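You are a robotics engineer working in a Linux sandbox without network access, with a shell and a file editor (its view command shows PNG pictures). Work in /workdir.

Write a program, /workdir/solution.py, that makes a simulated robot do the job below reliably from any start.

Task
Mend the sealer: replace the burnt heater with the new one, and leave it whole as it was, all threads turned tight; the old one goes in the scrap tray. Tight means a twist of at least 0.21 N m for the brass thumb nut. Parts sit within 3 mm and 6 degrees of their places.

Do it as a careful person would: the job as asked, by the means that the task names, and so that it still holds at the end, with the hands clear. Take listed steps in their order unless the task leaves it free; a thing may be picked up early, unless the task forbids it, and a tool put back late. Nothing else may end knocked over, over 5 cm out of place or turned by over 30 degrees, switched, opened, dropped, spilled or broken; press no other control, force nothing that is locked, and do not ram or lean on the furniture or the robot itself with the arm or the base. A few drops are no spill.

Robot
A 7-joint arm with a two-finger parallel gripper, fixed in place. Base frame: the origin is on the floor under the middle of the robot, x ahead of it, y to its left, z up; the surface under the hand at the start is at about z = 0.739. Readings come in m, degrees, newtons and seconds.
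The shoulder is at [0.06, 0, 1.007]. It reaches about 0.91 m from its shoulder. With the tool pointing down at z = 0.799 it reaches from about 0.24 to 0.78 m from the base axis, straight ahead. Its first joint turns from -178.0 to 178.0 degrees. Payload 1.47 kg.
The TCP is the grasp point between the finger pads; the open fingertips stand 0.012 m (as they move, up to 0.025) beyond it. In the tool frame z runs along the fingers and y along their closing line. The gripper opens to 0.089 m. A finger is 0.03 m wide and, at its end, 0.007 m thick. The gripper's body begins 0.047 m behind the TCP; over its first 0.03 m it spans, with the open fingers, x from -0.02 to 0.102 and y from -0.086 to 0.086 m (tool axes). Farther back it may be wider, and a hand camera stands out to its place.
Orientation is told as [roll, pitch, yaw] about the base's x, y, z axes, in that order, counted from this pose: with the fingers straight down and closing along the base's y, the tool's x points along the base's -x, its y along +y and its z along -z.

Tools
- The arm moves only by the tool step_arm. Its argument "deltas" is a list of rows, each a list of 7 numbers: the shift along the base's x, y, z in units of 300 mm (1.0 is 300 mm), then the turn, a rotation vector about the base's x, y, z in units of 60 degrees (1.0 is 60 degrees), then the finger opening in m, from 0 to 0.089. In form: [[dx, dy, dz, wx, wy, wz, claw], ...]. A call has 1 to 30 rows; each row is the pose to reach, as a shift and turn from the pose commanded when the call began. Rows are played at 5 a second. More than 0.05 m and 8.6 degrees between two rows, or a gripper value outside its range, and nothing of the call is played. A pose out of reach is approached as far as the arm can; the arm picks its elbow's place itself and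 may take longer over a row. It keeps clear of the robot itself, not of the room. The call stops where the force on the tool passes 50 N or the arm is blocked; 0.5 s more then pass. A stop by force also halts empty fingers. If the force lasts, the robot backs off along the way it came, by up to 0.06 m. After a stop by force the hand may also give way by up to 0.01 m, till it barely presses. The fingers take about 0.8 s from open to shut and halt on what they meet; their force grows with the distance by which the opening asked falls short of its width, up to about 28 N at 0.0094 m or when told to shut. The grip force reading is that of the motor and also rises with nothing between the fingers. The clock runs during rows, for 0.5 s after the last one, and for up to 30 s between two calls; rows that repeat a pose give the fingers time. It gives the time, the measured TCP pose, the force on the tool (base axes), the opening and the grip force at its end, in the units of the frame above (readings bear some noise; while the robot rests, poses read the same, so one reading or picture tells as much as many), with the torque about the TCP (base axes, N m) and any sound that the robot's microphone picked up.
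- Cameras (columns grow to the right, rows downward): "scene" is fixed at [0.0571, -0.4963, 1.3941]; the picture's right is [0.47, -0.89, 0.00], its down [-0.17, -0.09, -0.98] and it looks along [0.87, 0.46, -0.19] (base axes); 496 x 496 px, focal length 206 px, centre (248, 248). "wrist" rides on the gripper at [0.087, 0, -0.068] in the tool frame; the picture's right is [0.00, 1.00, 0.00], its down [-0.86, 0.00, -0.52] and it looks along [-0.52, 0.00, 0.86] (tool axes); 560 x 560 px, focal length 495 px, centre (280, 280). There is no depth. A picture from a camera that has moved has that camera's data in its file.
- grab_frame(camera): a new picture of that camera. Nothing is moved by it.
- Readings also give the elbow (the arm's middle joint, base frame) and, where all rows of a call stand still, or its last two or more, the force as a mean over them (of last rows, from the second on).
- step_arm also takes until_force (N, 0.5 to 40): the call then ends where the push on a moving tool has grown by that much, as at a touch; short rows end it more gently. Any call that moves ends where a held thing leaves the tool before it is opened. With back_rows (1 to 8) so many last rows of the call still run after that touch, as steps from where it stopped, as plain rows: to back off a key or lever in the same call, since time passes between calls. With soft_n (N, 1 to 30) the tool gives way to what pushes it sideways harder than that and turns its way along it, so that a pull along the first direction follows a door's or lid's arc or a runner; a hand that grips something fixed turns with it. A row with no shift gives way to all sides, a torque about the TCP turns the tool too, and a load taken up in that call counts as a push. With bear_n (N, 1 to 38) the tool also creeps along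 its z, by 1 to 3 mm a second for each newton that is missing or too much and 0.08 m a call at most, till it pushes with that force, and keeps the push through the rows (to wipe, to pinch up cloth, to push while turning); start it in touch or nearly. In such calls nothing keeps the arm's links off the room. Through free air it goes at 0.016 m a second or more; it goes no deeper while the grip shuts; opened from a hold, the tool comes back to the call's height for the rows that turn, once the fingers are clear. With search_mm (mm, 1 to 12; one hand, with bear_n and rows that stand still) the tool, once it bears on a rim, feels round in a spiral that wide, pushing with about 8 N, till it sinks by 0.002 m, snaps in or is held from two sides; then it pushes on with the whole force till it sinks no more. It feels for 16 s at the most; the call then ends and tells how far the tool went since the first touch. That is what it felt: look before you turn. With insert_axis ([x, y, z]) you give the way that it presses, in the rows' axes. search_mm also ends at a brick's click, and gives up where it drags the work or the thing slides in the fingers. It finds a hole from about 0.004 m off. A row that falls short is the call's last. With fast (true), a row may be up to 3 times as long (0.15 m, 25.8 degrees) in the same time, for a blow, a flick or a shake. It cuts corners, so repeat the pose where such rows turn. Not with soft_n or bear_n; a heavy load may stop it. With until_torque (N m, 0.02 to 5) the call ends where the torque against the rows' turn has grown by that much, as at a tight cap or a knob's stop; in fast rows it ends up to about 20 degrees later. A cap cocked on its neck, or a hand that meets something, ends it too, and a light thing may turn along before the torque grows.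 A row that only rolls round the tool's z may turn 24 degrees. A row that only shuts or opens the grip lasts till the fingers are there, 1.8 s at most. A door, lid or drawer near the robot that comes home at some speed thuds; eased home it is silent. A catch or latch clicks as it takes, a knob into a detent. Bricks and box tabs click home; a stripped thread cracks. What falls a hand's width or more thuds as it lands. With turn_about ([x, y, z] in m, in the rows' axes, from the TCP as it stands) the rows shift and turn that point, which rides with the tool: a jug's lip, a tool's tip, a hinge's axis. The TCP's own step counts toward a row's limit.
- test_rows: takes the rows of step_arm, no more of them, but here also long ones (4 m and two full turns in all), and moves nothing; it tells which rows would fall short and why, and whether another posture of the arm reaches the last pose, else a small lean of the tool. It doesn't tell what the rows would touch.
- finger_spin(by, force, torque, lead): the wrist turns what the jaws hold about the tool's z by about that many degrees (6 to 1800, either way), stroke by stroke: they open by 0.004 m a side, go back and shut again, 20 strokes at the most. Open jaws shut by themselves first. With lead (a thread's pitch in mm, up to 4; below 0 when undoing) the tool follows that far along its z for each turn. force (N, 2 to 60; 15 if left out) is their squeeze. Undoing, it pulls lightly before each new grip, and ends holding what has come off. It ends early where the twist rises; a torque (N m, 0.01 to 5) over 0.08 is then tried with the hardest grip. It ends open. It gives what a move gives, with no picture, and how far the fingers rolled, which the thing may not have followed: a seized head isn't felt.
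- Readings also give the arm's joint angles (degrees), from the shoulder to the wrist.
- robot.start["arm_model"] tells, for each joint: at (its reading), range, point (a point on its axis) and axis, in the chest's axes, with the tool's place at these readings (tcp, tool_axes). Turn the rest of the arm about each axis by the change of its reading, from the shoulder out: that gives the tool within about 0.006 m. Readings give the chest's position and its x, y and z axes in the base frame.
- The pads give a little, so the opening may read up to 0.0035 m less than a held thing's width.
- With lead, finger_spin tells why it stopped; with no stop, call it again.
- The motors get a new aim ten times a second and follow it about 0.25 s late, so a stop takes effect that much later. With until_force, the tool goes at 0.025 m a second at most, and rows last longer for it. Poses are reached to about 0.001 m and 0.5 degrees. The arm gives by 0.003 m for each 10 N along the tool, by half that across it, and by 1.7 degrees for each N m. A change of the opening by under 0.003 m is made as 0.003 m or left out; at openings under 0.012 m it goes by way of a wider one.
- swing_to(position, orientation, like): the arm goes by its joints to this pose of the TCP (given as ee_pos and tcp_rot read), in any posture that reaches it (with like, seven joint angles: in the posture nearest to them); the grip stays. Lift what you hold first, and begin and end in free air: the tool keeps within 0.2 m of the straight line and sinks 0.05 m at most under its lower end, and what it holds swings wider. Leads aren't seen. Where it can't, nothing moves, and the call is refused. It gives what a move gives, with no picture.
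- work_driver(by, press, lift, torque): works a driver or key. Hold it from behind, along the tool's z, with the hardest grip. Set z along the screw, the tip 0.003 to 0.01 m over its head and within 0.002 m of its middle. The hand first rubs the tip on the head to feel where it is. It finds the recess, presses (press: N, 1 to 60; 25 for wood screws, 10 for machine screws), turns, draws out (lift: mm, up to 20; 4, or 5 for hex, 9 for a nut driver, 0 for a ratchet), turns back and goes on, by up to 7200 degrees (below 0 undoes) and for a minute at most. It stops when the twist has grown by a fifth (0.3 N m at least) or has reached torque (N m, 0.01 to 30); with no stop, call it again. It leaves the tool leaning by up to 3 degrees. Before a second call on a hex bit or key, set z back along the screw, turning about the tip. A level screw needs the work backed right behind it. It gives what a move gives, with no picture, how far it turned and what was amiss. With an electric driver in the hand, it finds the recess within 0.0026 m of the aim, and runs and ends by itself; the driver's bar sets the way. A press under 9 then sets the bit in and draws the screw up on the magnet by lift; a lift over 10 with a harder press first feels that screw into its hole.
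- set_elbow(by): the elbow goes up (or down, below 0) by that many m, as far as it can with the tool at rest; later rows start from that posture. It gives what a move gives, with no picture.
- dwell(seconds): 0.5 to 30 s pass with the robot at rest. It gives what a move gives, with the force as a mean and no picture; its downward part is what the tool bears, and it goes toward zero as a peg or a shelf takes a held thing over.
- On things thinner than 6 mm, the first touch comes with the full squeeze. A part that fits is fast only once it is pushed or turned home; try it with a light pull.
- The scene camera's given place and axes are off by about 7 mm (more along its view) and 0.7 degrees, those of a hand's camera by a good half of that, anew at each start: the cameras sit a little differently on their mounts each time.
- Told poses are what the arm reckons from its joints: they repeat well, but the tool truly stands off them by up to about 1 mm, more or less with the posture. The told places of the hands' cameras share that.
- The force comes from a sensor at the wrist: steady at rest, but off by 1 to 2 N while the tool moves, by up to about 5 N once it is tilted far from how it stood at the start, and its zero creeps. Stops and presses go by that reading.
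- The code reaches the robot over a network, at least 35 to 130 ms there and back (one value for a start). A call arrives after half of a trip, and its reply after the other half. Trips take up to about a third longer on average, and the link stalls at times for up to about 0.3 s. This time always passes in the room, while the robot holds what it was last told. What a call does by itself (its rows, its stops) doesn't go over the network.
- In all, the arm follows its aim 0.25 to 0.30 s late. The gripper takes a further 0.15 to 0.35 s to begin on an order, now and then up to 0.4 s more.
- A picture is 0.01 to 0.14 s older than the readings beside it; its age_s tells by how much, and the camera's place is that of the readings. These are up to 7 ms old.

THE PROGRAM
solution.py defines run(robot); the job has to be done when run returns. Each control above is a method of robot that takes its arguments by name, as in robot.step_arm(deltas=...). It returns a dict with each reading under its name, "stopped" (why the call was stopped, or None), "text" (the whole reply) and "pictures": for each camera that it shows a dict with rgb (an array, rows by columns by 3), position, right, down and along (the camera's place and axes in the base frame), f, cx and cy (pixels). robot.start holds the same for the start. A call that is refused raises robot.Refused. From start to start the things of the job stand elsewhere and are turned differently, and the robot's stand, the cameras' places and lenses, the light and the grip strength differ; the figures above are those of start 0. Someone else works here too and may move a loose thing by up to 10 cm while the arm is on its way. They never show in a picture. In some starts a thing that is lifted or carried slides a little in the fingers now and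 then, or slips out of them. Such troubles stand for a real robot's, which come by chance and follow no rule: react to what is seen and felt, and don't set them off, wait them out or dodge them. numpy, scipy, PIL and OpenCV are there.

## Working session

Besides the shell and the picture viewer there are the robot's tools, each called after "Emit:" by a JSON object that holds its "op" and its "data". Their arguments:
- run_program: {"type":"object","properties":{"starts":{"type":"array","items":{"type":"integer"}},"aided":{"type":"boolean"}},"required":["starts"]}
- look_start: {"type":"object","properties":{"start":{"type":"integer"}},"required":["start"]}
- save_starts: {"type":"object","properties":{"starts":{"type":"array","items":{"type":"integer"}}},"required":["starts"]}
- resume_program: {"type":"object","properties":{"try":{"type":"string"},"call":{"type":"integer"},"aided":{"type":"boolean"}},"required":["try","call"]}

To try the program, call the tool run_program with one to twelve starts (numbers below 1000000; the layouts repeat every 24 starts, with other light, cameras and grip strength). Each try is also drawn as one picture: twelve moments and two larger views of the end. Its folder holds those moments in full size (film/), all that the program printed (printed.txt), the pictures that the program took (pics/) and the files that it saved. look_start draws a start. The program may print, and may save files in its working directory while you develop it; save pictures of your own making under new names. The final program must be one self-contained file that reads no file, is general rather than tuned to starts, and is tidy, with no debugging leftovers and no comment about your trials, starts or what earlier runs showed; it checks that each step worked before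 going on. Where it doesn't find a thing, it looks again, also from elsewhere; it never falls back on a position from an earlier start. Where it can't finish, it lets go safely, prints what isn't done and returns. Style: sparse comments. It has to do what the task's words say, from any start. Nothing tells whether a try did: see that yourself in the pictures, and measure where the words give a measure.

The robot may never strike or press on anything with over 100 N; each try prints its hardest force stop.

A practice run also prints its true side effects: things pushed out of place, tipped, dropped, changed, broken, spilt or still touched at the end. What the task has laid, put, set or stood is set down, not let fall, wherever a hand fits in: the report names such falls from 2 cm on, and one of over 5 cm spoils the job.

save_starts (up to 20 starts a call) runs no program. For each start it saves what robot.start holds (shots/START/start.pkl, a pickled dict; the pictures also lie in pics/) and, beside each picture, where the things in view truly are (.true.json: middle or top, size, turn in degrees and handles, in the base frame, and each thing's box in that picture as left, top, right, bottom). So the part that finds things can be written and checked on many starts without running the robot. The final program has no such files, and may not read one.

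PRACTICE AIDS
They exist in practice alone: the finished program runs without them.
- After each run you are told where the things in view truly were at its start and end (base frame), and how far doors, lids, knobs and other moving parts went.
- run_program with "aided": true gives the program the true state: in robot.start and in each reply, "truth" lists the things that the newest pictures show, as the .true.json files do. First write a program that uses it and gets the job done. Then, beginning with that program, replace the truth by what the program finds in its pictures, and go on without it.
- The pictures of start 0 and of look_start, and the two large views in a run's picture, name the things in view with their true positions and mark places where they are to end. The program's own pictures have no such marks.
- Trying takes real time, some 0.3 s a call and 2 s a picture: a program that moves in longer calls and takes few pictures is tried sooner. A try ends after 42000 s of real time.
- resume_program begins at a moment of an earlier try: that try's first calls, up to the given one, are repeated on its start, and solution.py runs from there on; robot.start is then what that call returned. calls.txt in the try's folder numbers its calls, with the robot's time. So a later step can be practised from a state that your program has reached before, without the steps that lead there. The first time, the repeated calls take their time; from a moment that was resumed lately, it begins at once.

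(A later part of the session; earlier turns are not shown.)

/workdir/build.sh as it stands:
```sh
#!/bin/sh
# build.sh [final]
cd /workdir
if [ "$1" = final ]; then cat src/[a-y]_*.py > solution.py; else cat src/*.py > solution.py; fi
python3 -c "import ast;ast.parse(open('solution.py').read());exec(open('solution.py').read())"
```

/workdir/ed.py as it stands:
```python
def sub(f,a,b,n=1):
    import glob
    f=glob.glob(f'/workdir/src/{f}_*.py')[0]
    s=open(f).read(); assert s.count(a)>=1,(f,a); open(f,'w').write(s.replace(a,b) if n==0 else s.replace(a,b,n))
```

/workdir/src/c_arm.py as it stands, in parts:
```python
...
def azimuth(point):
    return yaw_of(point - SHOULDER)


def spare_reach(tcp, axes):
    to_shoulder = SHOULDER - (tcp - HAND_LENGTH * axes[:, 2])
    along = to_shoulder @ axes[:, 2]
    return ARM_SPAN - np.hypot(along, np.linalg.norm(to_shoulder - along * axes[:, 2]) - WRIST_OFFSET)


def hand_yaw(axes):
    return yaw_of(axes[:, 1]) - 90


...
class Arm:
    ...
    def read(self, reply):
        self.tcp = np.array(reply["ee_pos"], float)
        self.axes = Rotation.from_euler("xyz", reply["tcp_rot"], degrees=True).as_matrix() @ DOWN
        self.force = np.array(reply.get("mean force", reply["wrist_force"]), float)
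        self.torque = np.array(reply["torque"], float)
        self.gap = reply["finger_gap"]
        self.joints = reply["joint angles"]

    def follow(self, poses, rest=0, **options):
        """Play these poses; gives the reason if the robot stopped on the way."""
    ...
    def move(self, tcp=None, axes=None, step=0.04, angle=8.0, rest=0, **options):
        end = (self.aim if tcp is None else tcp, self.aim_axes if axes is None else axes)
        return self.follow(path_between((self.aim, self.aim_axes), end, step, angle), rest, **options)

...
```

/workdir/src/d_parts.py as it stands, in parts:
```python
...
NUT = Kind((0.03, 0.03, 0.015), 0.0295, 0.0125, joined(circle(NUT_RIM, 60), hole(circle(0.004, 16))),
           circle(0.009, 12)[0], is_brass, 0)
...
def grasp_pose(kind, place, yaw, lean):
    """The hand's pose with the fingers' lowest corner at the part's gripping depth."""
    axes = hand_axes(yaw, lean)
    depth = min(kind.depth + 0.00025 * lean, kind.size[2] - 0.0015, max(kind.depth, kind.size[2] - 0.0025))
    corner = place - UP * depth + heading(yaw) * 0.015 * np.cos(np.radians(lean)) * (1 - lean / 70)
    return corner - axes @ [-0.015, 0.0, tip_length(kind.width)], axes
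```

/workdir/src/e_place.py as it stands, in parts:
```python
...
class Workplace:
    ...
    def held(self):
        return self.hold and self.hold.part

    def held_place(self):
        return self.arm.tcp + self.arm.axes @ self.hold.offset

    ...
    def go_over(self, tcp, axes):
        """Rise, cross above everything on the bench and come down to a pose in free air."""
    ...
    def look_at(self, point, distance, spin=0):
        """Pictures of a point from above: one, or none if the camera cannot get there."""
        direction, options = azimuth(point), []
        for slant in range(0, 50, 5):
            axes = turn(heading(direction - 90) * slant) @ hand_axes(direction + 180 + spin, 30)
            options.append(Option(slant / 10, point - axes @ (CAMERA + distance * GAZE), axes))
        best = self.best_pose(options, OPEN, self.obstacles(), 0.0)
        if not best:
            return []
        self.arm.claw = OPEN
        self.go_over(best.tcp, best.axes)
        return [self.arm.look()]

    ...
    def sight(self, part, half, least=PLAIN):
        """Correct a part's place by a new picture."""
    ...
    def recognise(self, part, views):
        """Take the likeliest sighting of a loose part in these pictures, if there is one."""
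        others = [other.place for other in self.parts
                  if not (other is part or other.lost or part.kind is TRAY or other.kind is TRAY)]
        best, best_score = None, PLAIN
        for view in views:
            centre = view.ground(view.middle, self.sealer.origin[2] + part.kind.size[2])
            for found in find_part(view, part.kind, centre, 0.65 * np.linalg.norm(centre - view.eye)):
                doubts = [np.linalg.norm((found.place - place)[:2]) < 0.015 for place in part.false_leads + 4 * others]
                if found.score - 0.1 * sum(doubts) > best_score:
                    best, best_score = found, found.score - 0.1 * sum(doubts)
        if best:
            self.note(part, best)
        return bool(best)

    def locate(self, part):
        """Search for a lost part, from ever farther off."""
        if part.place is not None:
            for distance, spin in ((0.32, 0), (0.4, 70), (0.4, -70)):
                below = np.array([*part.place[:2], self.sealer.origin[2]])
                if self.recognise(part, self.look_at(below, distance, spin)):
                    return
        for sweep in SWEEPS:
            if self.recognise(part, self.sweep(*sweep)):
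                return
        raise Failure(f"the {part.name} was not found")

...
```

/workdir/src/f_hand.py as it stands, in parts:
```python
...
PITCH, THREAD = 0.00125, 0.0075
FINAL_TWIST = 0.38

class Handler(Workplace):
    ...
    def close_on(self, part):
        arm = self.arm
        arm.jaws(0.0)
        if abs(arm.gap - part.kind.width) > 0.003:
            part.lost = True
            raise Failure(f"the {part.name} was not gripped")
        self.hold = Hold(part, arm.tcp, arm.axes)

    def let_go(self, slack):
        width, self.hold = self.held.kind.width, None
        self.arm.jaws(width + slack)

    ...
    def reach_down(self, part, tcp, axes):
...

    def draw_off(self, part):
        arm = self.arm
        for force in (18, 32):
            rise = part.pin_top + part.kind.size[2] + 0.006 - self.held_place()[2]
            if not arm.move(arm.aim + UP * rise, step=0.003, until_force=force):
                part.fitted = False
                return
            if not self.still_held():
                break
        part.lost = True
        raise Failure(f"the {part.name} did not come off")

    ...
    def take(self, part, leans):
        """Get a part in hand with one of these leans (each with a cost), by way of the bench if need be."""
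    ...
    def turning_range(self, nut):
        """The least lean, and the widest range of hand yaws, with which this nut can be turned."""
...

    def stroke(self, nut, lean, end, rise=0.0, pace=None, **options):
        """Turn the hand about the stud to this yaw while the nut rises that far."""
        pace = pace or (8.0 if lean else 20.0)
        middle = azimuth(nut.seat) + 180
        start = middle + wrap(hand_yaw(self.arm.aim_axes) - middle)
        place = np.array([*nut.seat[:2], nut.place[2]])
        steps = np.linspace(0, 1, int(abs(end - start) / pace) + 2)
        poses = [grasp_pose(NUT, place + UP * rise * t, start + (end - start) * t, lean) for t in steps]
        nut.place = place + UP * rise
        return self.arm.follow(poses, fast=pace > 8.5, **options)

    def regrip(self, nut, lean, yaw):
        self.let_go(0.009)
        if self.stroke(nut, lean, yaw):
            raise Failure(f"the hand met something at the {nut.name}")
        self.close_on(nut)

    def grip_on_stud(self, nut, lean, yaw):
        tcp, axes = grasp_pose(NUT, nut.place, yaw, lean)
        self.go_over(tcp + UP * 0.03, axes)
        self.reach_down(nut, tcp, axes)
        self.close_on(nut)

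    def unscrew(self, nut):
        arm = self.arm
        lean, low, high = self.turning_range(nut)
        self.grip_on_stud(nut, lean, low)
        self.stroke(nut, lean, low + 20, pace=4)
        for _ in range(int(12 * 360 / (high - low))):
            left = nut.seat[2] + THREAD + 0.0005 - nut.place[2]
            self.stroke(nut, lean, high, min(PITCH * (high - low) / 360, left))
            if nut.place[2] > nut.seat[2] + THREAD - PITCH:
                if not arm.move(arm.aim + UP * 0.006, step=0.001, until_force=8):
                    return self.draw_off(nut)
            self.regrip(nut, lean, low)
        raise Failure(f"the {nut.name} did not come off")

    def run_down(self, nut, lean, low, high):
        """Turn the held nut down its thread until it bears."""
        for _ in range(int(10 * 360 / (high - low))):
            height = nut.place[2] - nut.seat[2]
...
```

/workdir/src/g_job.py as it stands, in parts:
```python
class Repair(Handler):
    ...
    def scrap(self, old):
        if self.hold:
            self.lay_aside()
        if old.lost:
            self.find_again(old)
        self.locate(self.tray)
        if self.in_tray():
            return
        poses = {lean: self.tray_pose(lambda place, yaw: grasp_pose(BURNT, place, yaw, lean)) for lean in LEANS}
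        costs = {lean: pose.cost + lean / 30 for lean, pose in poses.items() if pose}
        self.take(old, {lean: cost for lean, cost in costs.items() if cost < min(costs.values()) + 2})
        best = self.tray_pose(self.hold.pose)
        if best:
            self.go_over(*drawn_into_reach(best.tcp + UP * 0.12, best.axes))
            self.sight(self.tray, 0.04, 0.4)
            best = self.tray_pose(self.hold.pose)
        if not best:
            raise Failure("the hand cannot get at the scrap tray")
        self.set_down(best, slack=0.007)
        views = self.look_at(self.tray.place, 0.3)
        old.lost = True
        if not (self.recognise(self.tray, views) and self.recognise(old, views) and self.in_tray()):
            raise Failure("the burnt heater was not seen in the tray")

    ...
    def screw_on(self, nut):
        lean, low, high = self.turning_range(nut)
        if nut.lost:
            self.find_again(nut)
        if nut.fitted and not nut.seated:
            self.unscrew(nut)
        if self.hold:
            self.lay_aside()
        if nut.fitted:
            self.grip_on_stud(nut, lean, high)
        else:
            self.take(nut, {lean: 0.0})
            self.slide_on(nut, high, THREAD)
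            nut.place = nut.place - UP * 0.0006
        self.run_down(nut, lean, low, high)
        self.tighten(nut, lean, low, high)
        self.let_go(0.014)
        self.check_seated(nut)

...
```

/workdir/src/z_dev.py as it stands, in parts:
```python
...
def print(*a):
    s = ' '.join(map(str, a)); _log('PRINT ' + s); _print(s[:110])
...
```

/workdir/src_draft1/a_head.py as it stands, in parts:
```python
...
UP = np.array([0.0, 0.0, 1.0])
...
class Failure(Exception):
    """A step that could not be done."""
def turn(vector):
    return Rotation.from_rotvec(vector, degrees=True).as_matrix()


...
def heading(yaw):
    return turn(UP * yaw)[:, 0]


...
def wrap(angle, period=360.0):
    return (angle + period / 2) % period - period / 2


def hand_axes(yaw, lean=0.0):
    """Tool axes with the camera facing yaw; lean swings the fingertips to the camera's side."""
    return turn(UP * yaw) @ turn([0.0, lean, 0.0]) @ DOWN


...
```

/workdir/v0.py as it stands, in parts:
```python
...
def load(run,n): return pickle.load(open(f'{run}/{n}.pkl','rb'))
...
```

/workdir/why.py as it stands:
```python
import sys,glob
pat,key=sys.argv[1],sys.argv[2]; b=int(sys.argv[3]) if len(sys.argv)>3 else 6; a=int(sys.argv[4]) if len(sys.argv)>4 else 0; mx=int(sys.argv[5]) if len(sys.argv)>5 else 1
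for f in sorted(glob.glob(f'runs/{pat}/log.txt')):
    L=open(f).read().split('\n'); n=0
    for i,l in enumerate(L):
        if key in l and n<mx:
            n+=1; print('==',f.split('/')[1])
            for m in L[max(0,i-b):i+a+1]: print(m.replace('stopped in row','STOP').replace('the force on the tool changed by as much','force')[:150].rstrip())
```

```bash
cd /workdir && cat > st.py <<'EOF'
import sys,glob,re,collections,numpy as np
D=collections.defaultdict(list)
for f in sorted(glob.glob(f'runs/{sys.argv[1]}/log.txt')):
    L=open(f).read().split('\n')
    for i,l in enumerate(L):
        m=re.match(r'(\d+) LOOK (\S+) (.*?)( true-held.*)?$',l)
        if not m or not L[i+1].startswith('   FIND'): continue
        w=m[2].split('.')[-1]
        if w=='sight' and 'close_on' in L[i-1]: w='closed'
        if w in('look_at','sweep','look_from'): continue
        g=re.match(r'   FIND ([\d.]+) \[(.*?)\]',L[i+1])
        part=m[3].replace('left ','').replace('right ','')
        D[w,part].append((f.split('/')[1].replace('_start','s')+'/'+m[1],float(g[1]) if g else 0,*(map(float,g[2].split()) if g else (0,0,0)),m[4]))
for k,v in sorted(D.items()):
    a=np.array([x[1:5] for x in v]); o=np.argsort(a[:,0]); d=np.linalg.norm(a[:,1:],axis=1)
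    print(f'{k[0]:12} {k[1]:12} n{len(v):3} med {np.median(a[:,0]):.2f} low',*(f'{a[j,0]:.2f}({v[j][0]})' for j in o[:2]),f'x {np.median(a[:,1]):.1f}±{1.48*np.median(abs(a[:,1]-np.median(a[:,1]))):.1f} far',*(f'{d[j]:.1f}({v[j][0]})' for j in np.argsort(-d)[:2]))
EOF
python3 st.py '009_*'; python3 why.py '009_start10' 'left the tool' 3 14 | cut -c1-130;  grep "scrap.take.*\(close_on\|set_down \)" runs/009_start10/log.txt | head -12 | cut -c1-110
```

```text
check_seated bridge       n  4 med 0.55 low 0.54(009s10/470) 0.54(009s13/343) x -0.5±0.1 far 0.7(009s0/337) 0.5(009s13/343)
check_seated collar       n  4 med 0.70 low 0.64(009s13/327) 0.68(009s5/327) x 0.1±0.4 far 0.7(009s10/454) 0.4(009s0/321)
check_seated new heater   n  4 med 0.58 low 0.55(009s5/296) 0.55(009s13/279) x 0.1±0.4 far 0.9(009s5/296) 0.6(009s10/423)
check_seated thumb nut    n  8 med 0.67 low 0.60(009s13/629) 0.63(009s13/545) x -0.1±0.1 far 0.5(009s5/670) 0.4(009s13/545)
check_seated wheel        n  4 med 0.56 low 0.54(009s10/439) 0.55(009s13/295) x -0.2±0.1 far 0.4(009s5/312) 0.3(009s10/439)
closed       bridge       n  4 med 0.51 low 0.48(009s10/460) 0.50(009s13/333) x 0.2±0.5 far 1.2(009s13/333) 1.0(009s0/327)
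closed       burnt heater n 19 med 0.53 low 0.45(009s16/280) 0.45(009s16/320) x 0.2±0.1 far 1.0(009s16/299) 0.9(009s10/312)
closed       collar       n  5 med 0.58 low 0.52(009s5/318) 0.57(009s13/301) x 0.3±0.0 far 0.5(009s0/312) 0.4(009s10/445)
closed       new heater   n  5 med 0.66 low 0.55(009s10/411) 0.65(009s13/268) x 0.1±0.1 far 0.6(009s0/267) 0.5(009s13/268)
closed       thumb nut    n 13 med 0.73 low 0.57(009s5/565) 0.57(009s5/435) x -0.2±0.1 far 1.1(009s10/476) 0.7(009s10/910)
closed       wheel        n  5 med 0.72 low 0.68(009s10/429) 0.70(009s5/302) x 0.0±0.3 far 0.9(009s13/285) 0.8(009s0/296)
find_again   thumb nut    n  3 med 0.42 low 0.41(009s10/198) 0.42(009s0/182) x -5.9±0.1 far 6.0(009s5/545) 5.9(009s10/198)
has_slid     bridge       n 10 med 0.46 low 0.41(009s10/463) 0.41(009s13/336) x 0.1±0.6 far 1.3(009s16/197) 1.0(009s0/330)
has_slid     burnt heater n 25 med 0.53 low 0.39(009s16/306) 0.45(009s5/265) x 0.0±0.1 far 5.9(009s16/306) 1.8(009s2/283)
has_slid     collar       n 12 med 0.56 low 0.47(009s5/321) 0.48(009s10/235) x 0.1±0.1 far 1.5(009s13/304) 0.6(009s2/208)
has_slid     new heater   n  5 med 0.61 low 0.59(009s10/415) 0.60(009s13/271) x -0.2±0.4 far 0.5(009s5/288) 0.4(009s10/415)
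has_slid     thumb nut    n 30 med 0.71 low 0.50(009s10/900) 0.54(009s10/213) x 0.0±0.5 far 6.7(009s0/194) 1.6(009s13/458)
has_slid     wheel        n 10 med 0.70 low 0.65(009s5/250) 0.66(009s16/219) x -0.2±0.4 far 1.2(009s0/299) 0.8(009s10/246)
sight        bridge       n  4 med 0.78 low 0.77(009s10/456) 0.77(009s13/329) x 0.5±0.1 far 1.0(009s0/323) 0.7(009s5/329)
sight        burnt heater n 21 med 0.67 low 0.58(009s10/381) 0.59(009s2/292) x 0.0±0.3 far 7.4(009s16/314) 1.2(009s10/381)
sight        collar       n  5 med 0.78 low 0.74(009s13/314) 0.74(009s13/297) x -0.2±0.3 far 0.9(009s10/441) 0.9(009s13/314)
sight        new heater   n  8 med 0.77 low 0.00(009s5/274) 0.73(009s10/407) x -0.2±0.4 far 1.2(009s10/398) 1.0(009s13/251)
sight        scrap tray   n 13 med 0.38 low 0.33(009s16/323) 0.37(009s16/245) x 0.3±0.3 far 1.1(009s13/232) 0.6(009s2/279)
sight        thumb nut    n 14 med 0.81 low 0.00(009s0/339) 0.75(009s5/561) x -0.1±0.4 far 2.9(009s10/906) 1.2(009s5/431)
sight        wheel        n  5 med 0.74 low 0.70(009s13/281) 0.72(009s0/292) x -0.2±0.1 far 0.8(009s0/280) 0.8(009s5/298)
== 009_start10
191 t396 remove.unscrew p-101.6,-2.7,159.4 r0.3,11.9,-113.4 F-1.6,1.6,-5.6 T-0.20,-0.21,-0.03 g29.2 q22,49,-60
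192 t398 remove.unscrew.draw_off p-101.7,-2.4,159.7 r-0.5,11.4,-113.6 F-5.6,9.8,-19.6 T-0.19,-0.29,-0.07 g29.2 q21,46,-59
193 t400 remove.unscrew.draw_off p-102.5,-2.8,164.9 r-1.1,11.0,-113.8 F-6.7,9.1,-18.9 T-0.24,-0.39,-0.09 g28.8 q21,42,-59
194 t400 remove.lay_aside.set_down.go_over p-101.6,-1.9,213.2 r0.7,12.3,-113.3 F1.4,-0.2,2.1 T-0.23,-0.09,-0.05 g0.0 q21,36,-59  S
195 t401 back_off p-101.7,-1.8,213.7 r0.7,12.3,-113.3 F1.2,-0.6,0.6 T-0.13,-0.16,-0.06 g0.0 q21,36,-59
196 t402 back_off p-101.6,-1.9,212.9 r0.7,12.2,-113.3 F1.5,-0.1,0.6 T-0.20,-0.11,-0.05 g0.0 q21,36,-59
PRINT Trying again: a move was stopped (STOP 2: the held thing left the tool; the commanded pose is now the measured one)
197 t408 remove.find_again.hover_over_seat.go_over p-100.2,-0.3,184.7 r-7.2,3.5,122.2 F1.1,0.6,0.9 T-0.18,0.01,-0.03 g88.8 q-2,50,
198 LOOK remove.find_again right thumb nut
   FIND 0.41 [-5.9  0.  -0.4] y0.0
   FIND 0.73 [ 0.  -0.2  0. ] y0.0
   FIND 0.76 [5.2 0.3 0.3] y0.0
199 t410 remove.unscrew.grip_on_stud.go_over p-97.1,0.3,188.7 r-0.1,11.9,126.6 F1.3,-0.0,0.5 T-0.14,-0.08,0.00 g88.8 q-6,41,64
200 t411 remove.unscrew.grip_on_stud.reach_down.travel p-97.1,0.2,183.8 r-0.1,11.9,126.6 F1.5,0.1,0.8 T-0.17,-0.07,-0.01 g45.1 q-6
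201 t414 remove.unscrew.grip_on_stud.reach_down p-97.8,0.3,158.2 r-0.1,11.9,126.6 F1.2,0.6,0.6 T-0.17,0.01,-0.02 g45.1 q-6,48,64
202 t415 remove.unscrew.grip_on_stud.close_on.jaws p-98.0,-0.1,158.4 r0.0,11.9,126.6 F0.6,-1.6,0.9 T-0.15,0.07,-0.03 g29.2 q-6,48,
203 t418 remove.unscrew.stroke p-98.0,-0.9,158.5 r-0.1,12.0,146.2 F0.6,0.0,0.6 T-0.13,-0.01,-0.04 g29.2 q-2,58,45
204 t421 remove.unscrew.stroke p-101.3,-1.9,158.9 r0.0,12.0,-113.5 F0.7,0.7,0.0 T-0.18,-0.02,-0.07 g29.2 q23,48,-59
256 t540 scrap.take.lift_off.close_on.jaws p34.5,-0.8,79.2 r-0.2,0.0,122.5 F1.4,-0.2,0.3 T-0.17,-0.10,-0.01 g5
260 t552 scrap.take.lay_aside.set_down p280.2,-180.5,34.2 r-0.2,0.0,122.5 F1.6,0.3,-1.0 T-0.22,-0.08,-0.01 g54
261 t554 scrap.take.lay_aside.set_down p280.4,-180.0,29.0 r-0.2,0.0,122.5 F1.4,0.8,0.9 T-0.21,-0.01,-0.01 g54.
268 t564 scrap.take.pick_up.close_on.jaws p279.4,-180.0,28.6 r-0.3,-0.1,122.5 F1.2,0.0,1.3 T-0.18,0.00,0.00 g5
273 t569 scrap.take.lay_aside.set_down p278.8,-181.0,33.6 r-0.2,0.0,122.5 F1.5,0.4,-0.6 T-0.22,-0.08,0.00 g54.
274 t572 scrap.take.lay_aside.set_down p278.9,-180.1,28.6 r-0.3,-0.1,122.6 F1.5,0.7,0.4 T-0.26,0.00,0.00 g54.8
281 t582 scrap.take.pick_up.close_on.jaws p279.6,-180.5,28.7 r-0.2,-0.1,122.0 F1.0,0.4,0.8 T-0.18,-0.02,-0.01 
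286 t587 scrap.take.lay_aside.set_down p278.9,-180.6,33.2 r-0.2,0.0,122.0 F1.5,0.5,-0.7 T-0.22,-0.06,0.00 g54.
287 t590 scrap.take.lay_aside.set_down p278.8,-179.7,28.9 r-0.2,-0.1,122.1 F1.4,0.9,1.3 T-0.25,0.00,0.00 g54.8
298 t612 scrap.take.pick_up.close_on.jaws p279.0,-180.2,28.7 r0.0,-0.2,122.4 F1.2,0.7,1.1 T-0.20,0.04,0.00 g54
303 t617 scrap.take.lay_aside.set_down p279.6,-180.6,33.4 r0.1,-0.2,122.5 F1.0,0.4,-0.6 T-0.15,-0.03,0.01 g54.
304 t620 scrap.take.lay_aside.set_down p279.6,-179.9,28.6 r0.0,-0.2,122.5 F1.1,0.3,1.4 T-0.16,-0.04,0.00 g54.8
```

```bash
cd /workdir && grep -A1 "^306 LOOK" runs/009_start16/log.txt; grep -A1 "^194 LOOK" runs/009_start0/log.txt;  grep -A1 "^283 LOOK" runs/009_start2/log.txt; grep "^30[0-9] t" runs/009_start16/log.txt | cut -c1-130; python3 why.py '009_start0' 'move was stopped' 5 6 | cut -c1-140; python3 why.py '009_start2' 'not seen in the tray' 7 0 | cut -c1-140; python3 why.py '009_start*' 'was not gripped' 3 4 | cut -c1-120
```

```text
306 LOOK scrap.lay_aside.set_down.has_slid burnt heater true-held old [-8.1  0.6 -1.3] yaw -105.0 tilt 1
   FIND 0.39 [-5.   0.4 -3.1] y0.0
194 LOOK remove.lay_aside.set_down.has_slid right thumb nut true-held nut [-0.3  0.1  7.5] yaw 153.0 tilt 0
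   FIND 0.83 [ 6.7  0.2 -0. ] y0.0
283 LOOK scrap.lay_aside.set_down.has_slid burnt heater true-held old [-1.7  0.1  2.9] yaw -85.0 tilt 5
   FIND 0.45 [1.5 0.5 0.9] y0.0
300 t542 scrap.take.pick_up.travel p305.6,-100.6,58.8 r0.0,32.1,75.6 F-0.7,-0.7,-1.6 T0.07,-0.12,0.07 g54.8 q-3,102,133  
301 t547 scrap.go_over p360.4,182.7,153.0 r0.0,31.9,165.4 F-0.4,-0.3,-1.1 T0.03,-0.02,0.04 g54.8 q16,53,30  
303 t548 back_off p360.5,182.5,153.0 r0.0,31.9,165.4 F-0.4,-0.3,-1.1 T0.04,-0.02,0.05 g54.8 q16,53,30  
304 t549 back_off p360.5,182.5,153.0 r0.0,31.9,165.4 F-0.4,-0.3,-1.0 T0.04,0.00,0.04 g54.8 q16,53,30  
305 t553 scrap.lay_aside.set_down.go_over p306.9,-100.5,68.9 r0.1,32.1,75.6 F-0.5,-0.8,-1.5 T0.04,-0.11,0.07 g54.8 q-3,101,133  
307 t555 scrap.lay_aside.set_down p306.3,-100.7,44.3 r0.1,32.1,75.6 F-0.6,-0.9,-1.6 T0.05,-0.13,0.09 g54.8 q-3,101,134  
308 t559 scrap.lay_aside.set_down p306.8,-99.6,32.5 r0.1,32.0,75.6 F-0.8,-1.1,0.5 T0.13,-0.13,0.09 g54.8 q-3,101,135  stopped in r
309 t560 scrap.lay_aside.set_down.let_go.jaws p306.9,-100.8,32.3 r0.1,32.0,75.6 F-0.7,-0.8,0.4 T0.09,-0.13,0.08 g71.2 q-3,101,135 
== 009_start0
   FIND 0.79 [-0.   0.6  0. ] y43.8
285 t526 fit.take.pick_up.travel p220.7,-202.3,69.0 r0.0,-0.1,102.6 F0.2,-0.4,-4.2 T0.00,-0.06,0.02 g36.0 q9,145,88
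286 t528 fit.slide_on.go_over p203.2,-182.2,196.0 r0.1,-0.2,102.6 F0.2,-0.5,-0.2 T-0.03,-0.07,0.01 g0.0 q7,132,84 heard: thud STOP 6: the he
287 t529 back_off p203.1,-182.3,196.0 r0.0,-0.1,102.6 F0.4,-0.4,-0.2 T-0.04,-0.08,0.02 g0.0 q7,132,84
288 t530 back_off p203.1,-182.3,196.0 r0.0,-0.1,102.6 F0.4,-0.4,-0.2 T-0.04,-0.07,0.02 g0.0 q7,132,84
PRINT Trying again: a move was stopped (STOP 6: the held thing left the tool; the commanded pose is now the measured one)
289 t534 fit.find_again.locate.look_at.go_over p206.8,-216.9,219.3 r0.1,30.3,-171.4 F0.0,-0.5,-0.3 T0.02,-0.07,0.02 g88.7 q-10,163,10
290 LOOK fit.find_again.locate.look_at wheel
   FIND 0.68 [ 18.7 -20.8  10.9] y44.9 | 0.40 [23.6 74.5 13.9] y74.3
291 t538 fit.take.pick_up.go_over p221.8,-156.0,98.8 r0.1,0.0,119.9 F0.2,-0.5,-0.1 T-0.01,-0.07,0.01 g88.7 q7,134,72
292 LOOK fit.take.pick_up.sight wheel
   FIND 0.72 [-0.2 -0.2 -0. ] y44.7 | 0.24 [21.5 16.   0. ] y48.0
== 009_start2
326 t643 scrap.set_down.let_go.jaws p357.6,175.9,32.1 r0.4,32.0,-130.3 F0.3,-0.3,0.4 T0.00,-0.04,0.01 g61.9 q-33,50,0
327 t645 scrap.set_down.travel p357.7,175.1,81.7 r0.5,32.0,-130.3 F0.5,-0.6,0.3 T0.02,-0.08,-0.02 g61.9 q-33,53,0
328 t647 scrap.look_at.go_over p352.9,155.7,228.9 r0.0,30.1,-119.2 F0.5,-0.5,0.5 T0.00,-0.07,-0.02 g88.8 q-32,54,-14
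329 LOOK scrap.look_at None
   FIND 0.73 [-0.9 -5.1 -0.5] y139.3 | 0.33 [-6.4 26.2 -3.7] y139.6
330 t650 back_off p352.9,155.7,228.9 r0.0,30.1,-119.2 F0.5,-0.4,0.5 T0.00,-0.07,-0.01 g88.8 q-32,54,-14
331 t650 back_off p352.9,155.7,228.9 r0.0,30.1,-119.2 F0.4,-0.5,0.5 T0.01,-0.06,-0.01 g88.8 q-32,54,-14
PRINT Trying again: the burnt heater was not seen in the tray
== 009_start10
401 t770 fit.take.pick_up.close_on.jaws p238.1,0.5,29.0 r-0.1,0.1,167.4 F1.6,1.1,1.4 T-0.28,0.02,-0.01 g0.0 q15,79,55
402 t771 back_off p238.1,0.5,29.0 r-0.1,0.1,167.4 F1.1,0.8,1.3 T-0.21,0.01,0.00 g0.0 q15,79,55
403 t774 back_off p238.5,0.2,178.1 r-0.1,0.1,167.4 F1.1,0.6,0.9 T-0.17,-0.01,-0.01 g0.0 q16,70,53
PRINT Trying again: the new heater was not gripped
404 t777 fit.find_again.locate.look_at.go_over p236.8,-34.4,219.7 r0.0,29.9,-145.5 F1.0,0.5,1.3 T-0.20,0.07,-0.07 g88.8 
405 LOOK fit.find_again.locate.look_at new heater
   FIND 0.83 [27.2 53.3 15.7] y0.0
406 t781 fit.take.pick_up.go_over p184.5,34.0,89.2 r0.0,0.1,-87.7 F0.0,0.4,1.5 T-0.04,0.05,0.00 g88.8 q28,62,-52
== 009_start13
245 t460 fit.take.pick_up.close_on.jaws p-42.7,118.8,27.8 r0.0,17.9,136.4 F-0.3,0.1,-0.1 T0.02,-0.03,0.00 g0.0 q4,50,-8
246 t460 back_off p-42.7,118.8,27.8 r0.0,17.9,136.4 F-0.3,-0.0,-0.2 T0.03,-0.02,0.00 g0.0 q4,50,-8
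247 t463 back_off p-43.1,118.4,177.6 r0.0,17.9,136.4 F-0.1,-0.1,-0.3 T0.01,-0.03,0.00 g0.0 q4,39,-8
PRINT Trying again: the new heater was not gripped
248 t465 fit.find_again.locate.look_at.go_over p-37.8,87.8,219.0 r0.3,30.0,129.1 F-0.3,0.1,-0.4 T0.02,-0.03,0.01 g88.9 q
249 LOOK fit.find_again.locate.look_at new heater
   FIND 0.82 [43.4 10.4 25.1] y0.0
250 t468 fit.take.pick_up.go_over p-61.0,165.1,89.2 r-0.1,32.1,136.7 F-0.1,0.1,-0.5 T0.00,-0.01,0.00 g88.9 q8,49,-11
== 009_start2
263 t497 scrap.take.pick_up.close_on.jaws p-134.6,-240.4,29.1 r0.0,31.9,139.4 F0.1,0.3,0.2 T0.02,0.02,-0.01 g0.0 q-54,13
264 t498 back_off p-134.6,-240.4,29.1 r0.0,31.9,139.4 F0.2,0.4,0.2 T0.00,0.01,0.00 g0.0 q-54,135,65
265 t501 back_off p-134.1,-240.2,177.8 r-0.1,31.8,139.4 F0.4,0.3,-0.4 T-0.03,-0.03,-0.01 g0.0 q-88,133,62
PRINT Trying again: the burnt heater was not gripped
266 t504 scrap.find_again.locate.look_at.go_over p-117.3,-266.4,219.3 r0.2,30.0,-171.7 F0.4,0.0,0.1 T-0.02,-0.03,-0.02 g
267 LOOK scrap.find_again.locate.look_at burnt heater
   FIND 0.75 [-24.9 -70.  -14.6] y0.0 | 0.29 [ 123.  -148.9   70.5] y0.0
268 t510 scrap.locate.look_at.go_over p353.4,155.1,219.0 r0.0,29.8,-119.2 F0.3,-0.5,0.3 T0.04,-0.07,-0.02 g88.8 q-52,54,
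```

```bash
cd /workdir && cat > pm.py <<'EOF'
import sys,pickle,numpy as np
from PIL import Image,ImageDraw
cols,scale=int(sys.argv[1]),float(sys.argv[2])
names=sys.argv[3:]
w=int(560*scale)
W=Image.new('RGB',(w*cols,w*((len(names)+cols-1)//cols)))
for i,n in enumerate(names):
    r,k=n.split('/')
    d=pickle.load(open(f'runs/{r.replace("s","_start")}/{int(k):04d}.pkl','rb'))
    m=Image.fromarray(np.asarray(d['pic']['rgb'])).rotate(180).resize((w,w),Image.LANCZOS)
    ImageDraw.Draw(m).text((4,w-14),n,fill=(0,255,0))
    W.paste(m,((i%cols)*w,(i//cols)*w))
W.save('pics/m1.png')
EOF
for s in 0 5 10 13; do grep -A2 "LOOK scrap.look_at" runs/009_start$s/log.txt | cut -c1-60; done; python3 pm.py 4 0.6 009s2/329 009s2/267 009s2/247 009s16/306
```

```text
261 LOOK scrap.look_at None
   FIND 0.92 [-1.4  0.2 -0.8] y103.2 | 0.28 [  3.2 -33.6   1
   FIND 0.75 [-1.4  0.2 -0.8] y0.0
271 LOOK scrap.look_at None
   FIND 0.82 [-0.2  1.7 -0.1] y9.7 | 0.29 [25.3 21.  14.5] y
   FIND 0.74 [0.3 1.9 0.2] y0.0 | 0.27 [ 47.8 122.1  27.5] y
396 LOOK scrap.look_at None
   FIND 0.82 [-0.9 -1.3 -0.6] y122.3 | 0.22 [26.7  4.7 18.8]
   FIND 0.60 [-9.7 -1.1 -6.8] y0.0 | 0.22 [-23.2   7.2 -16.4
240 LOOK scrap.look_at None
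   FIND 0.82 [-0.6 -1.9 -0.3] y147.4 | 0.30 [28.5  3.9 16.5]
   FIND 0.71 [-1.2 -1.  -0.7] y0.0 | 0.23 [-1.000e-01  1.724
```

View /workdir/pics/m1.png

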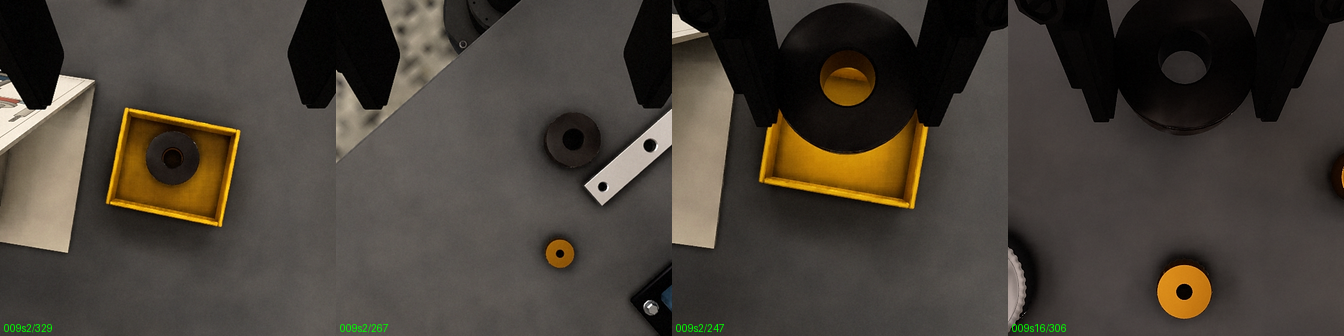

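```bash
cd /workdir && python3 - <<'EOF'
from ed import sub
sub('f','''            rise = part.pin_top + part.kind.size[2] + 0.006 - self.held_place()[2]
            if not arm.move(arm.aim + UP * rise, step=0.003, until_force=force):
                part.fitted = False
''','''            if self.pull(part.pin_top + part.kind.size[2] + 0.006 - self.held_place()[2], 0.003, force):
                part.fitted = False
''')
sub('f','''    def draw_off(self, part):
        arm = self.arm
''','''    def pull(self, rise, step, force):
        """Lift with no more than this force; tells whether the part came along."""
        arm = self.arm
        top = np.array([*arm.aim[:2], arm.tcp[2] + rise])
        return not arm.move(top, step=step, until_force=force) and arm.tcp[2] > top[2] - 0.003

    def draw_off(self, part):
''')
s=open('src/f_hand.py').read()
s=s[:s.index("    def stroke(")]+'''    def stroke(self, nut, lean, end, rise=0.0, pace=None, **options):
        """Turn the hand about the stud to this yaw while the nut rises that far."""
        arm = self.arm
        pace = pace or (8.0 if lean else 20.0)
        middle = azimuth(nut.seat) + 180
        start = middle + wrap(hand_yaw(arm.aim_axes) - middle)
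        place = np.array([*nut.seat[:2], nut.place[2]])
        steps = np.linspace(0, 1, int(abs(end - start) / pace) + 2)
        poses = [grasp_pose(NUT, place + UP * rise * t, start + (end - start) * t, lean) for t in steps]
        stopped = arm.follow(poses, fast=pace > 8.5, **options)
        if rise:
            nut.place = place + UP * rise * (middle + wrap(hand_yaw(arm.axes) - middle) - start) / (end - start)
        return stopped

    def regrip(self, nut, lean, yaw):
        self.let_go(0.009)
        if self.stroke(nut, lean, yaw):
            raise Failure(f"the hand met something at the {nut.name}")
        self.idle_twist = self.twist_on(nut)
        self.close_on(nut)

    def twist_on(self, nut):
        arm = self.arm
        return (arm.torque + np.cross(arm.tcp - nut.seat, arm.force))[2]

    def grip_on_stud(self, nut, lean, yaw):
        tcp, axes = grasp_pose(NUT, nut.place, yaw, lean)
        self.go_over(tcp + UP * 0.03, axes)
        self.reach_down(nut, tcp, axes)
        self.close_on(nut)

    def unscrew(self, nut):
        lean, low, high = self.turning_range(nut)
        self.grip_on_stud(nut, lean, low)
        self.stroke(nut, lean, low + 20, pace=4)
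        for _ in range(int(12 * 360 / (high - low))):
            left = nut.seat[2] + THREAD + 0.0005 - nut.place[2]
            self.stroke(nut, lean, high, min(PITCH * (high - low) / 360, left))
            if nut.place[2] > nut.seat[2] + THREAD and self.pull(0.009, 0.001, 6):
                return self.draw_off(nut)
            self.regrip(nut, lean, low)
        nut.lost = True
        raise Failure(f"the {nut.name} did not come off")

    def screw_down(self, nut, lean, low, high):
        """Run the held nut down its thread, slowly near the end, and tighten it."""
        for _ in range(int(10 * 360 / (high - low))):
            height = nut.place[2] - nut.seat[2]
            drop = min(PITCH * (high - low) / 360, height)
            near = height - drop < 0.002
            stopped = self.stroke(nut, lean, low, -drop, 5 if near else None, until_torque=0.15 if near else 0.3)
            if stopped and near and self.tighten(nut, lean, (low + high) / 2 + 20):
                return
            self.regrip(nut, lean, high)
        nut.lost = True
        raise Failure(f"the {nut.name} did not get tight")

    def tighten(self, nut, lean, start):
        """Turn on in small steps up to the final twist, or as far as the fingers can before they slip."""
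        self.regrip(nut, lean, start)
        twists = []
        for yaw in start - np.arange(2, 41, 2):
            self.stroke(nut, lean, yaw, pace=3)
            twists.append(self.twist_on(nut) - self.idle_twist)
            if sum(twists[-3:]) / 3 > FINAL_TWIST:
                return True
            if len(twists) > 5 and np.mean(twists) < 0.08:
                return False
        return np.mean(sorted(twists)[-4:]) > LEAST_TWIST
'''
s=s.replace("FINAL_TWIST = 0.38","FINAL_TWIST, LEAST_TWIST = 0.34, 0.28")
open('src/f_hand.py','w').write(s)
sub('g','''        self.run_down(nut, lean, low, high)
        self.tighten(nut, lean, low, high)
''','''        self.screw_down(nut, lean, low, high)
''')
sub('g',"self.sight(self.tray, 0.04, 0.4)","self.sight(self.tray, 0.008, FAINT)")
sub('g','''        self.take(old, {lean: cost for lean, cost in costs.items() if cost < min(costs.values()) + 2})
''','''        least = min(costs.values(), default=0.0)
        self.take(old, {lean: cost - least for lean, cost in costs.items() if cost < least + 2})
''')
sub('e',"for place in part.false_leads + 4 * others]","for place in part.false_leads[-2:] + 4 * others]")
sub('e','''        raise Failure(f"the {part.name} was not found")''','''        part.false_leads = []
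        raise Failure(f"the {part.name} was not found")''')
sub('e','''        for slant in range(0, 50, 5):
            axes = turn(heading(direction - 90) * slant) @ hand_axes(direction + 180 + spin, 30)
            options.append(Option(slant / 10, point - axes @ (CAMERA + distance * GAZE), axes))
''','''        for slant in range(-30, 50, 5):
            axes = turn(heading(direction - 90) * slant) @ hand_axes(direction + 180 + spin, 30)
            tcp = point - axes @ (CAMERA + distance * GAZE)
            options.append(Option(abs(slant) / 10 + 40 * max(0, spare_reach(tcp, axes) - 0.22), tcp, axes))
''')
EOF
./build.sh
```

```text
(no output)
```

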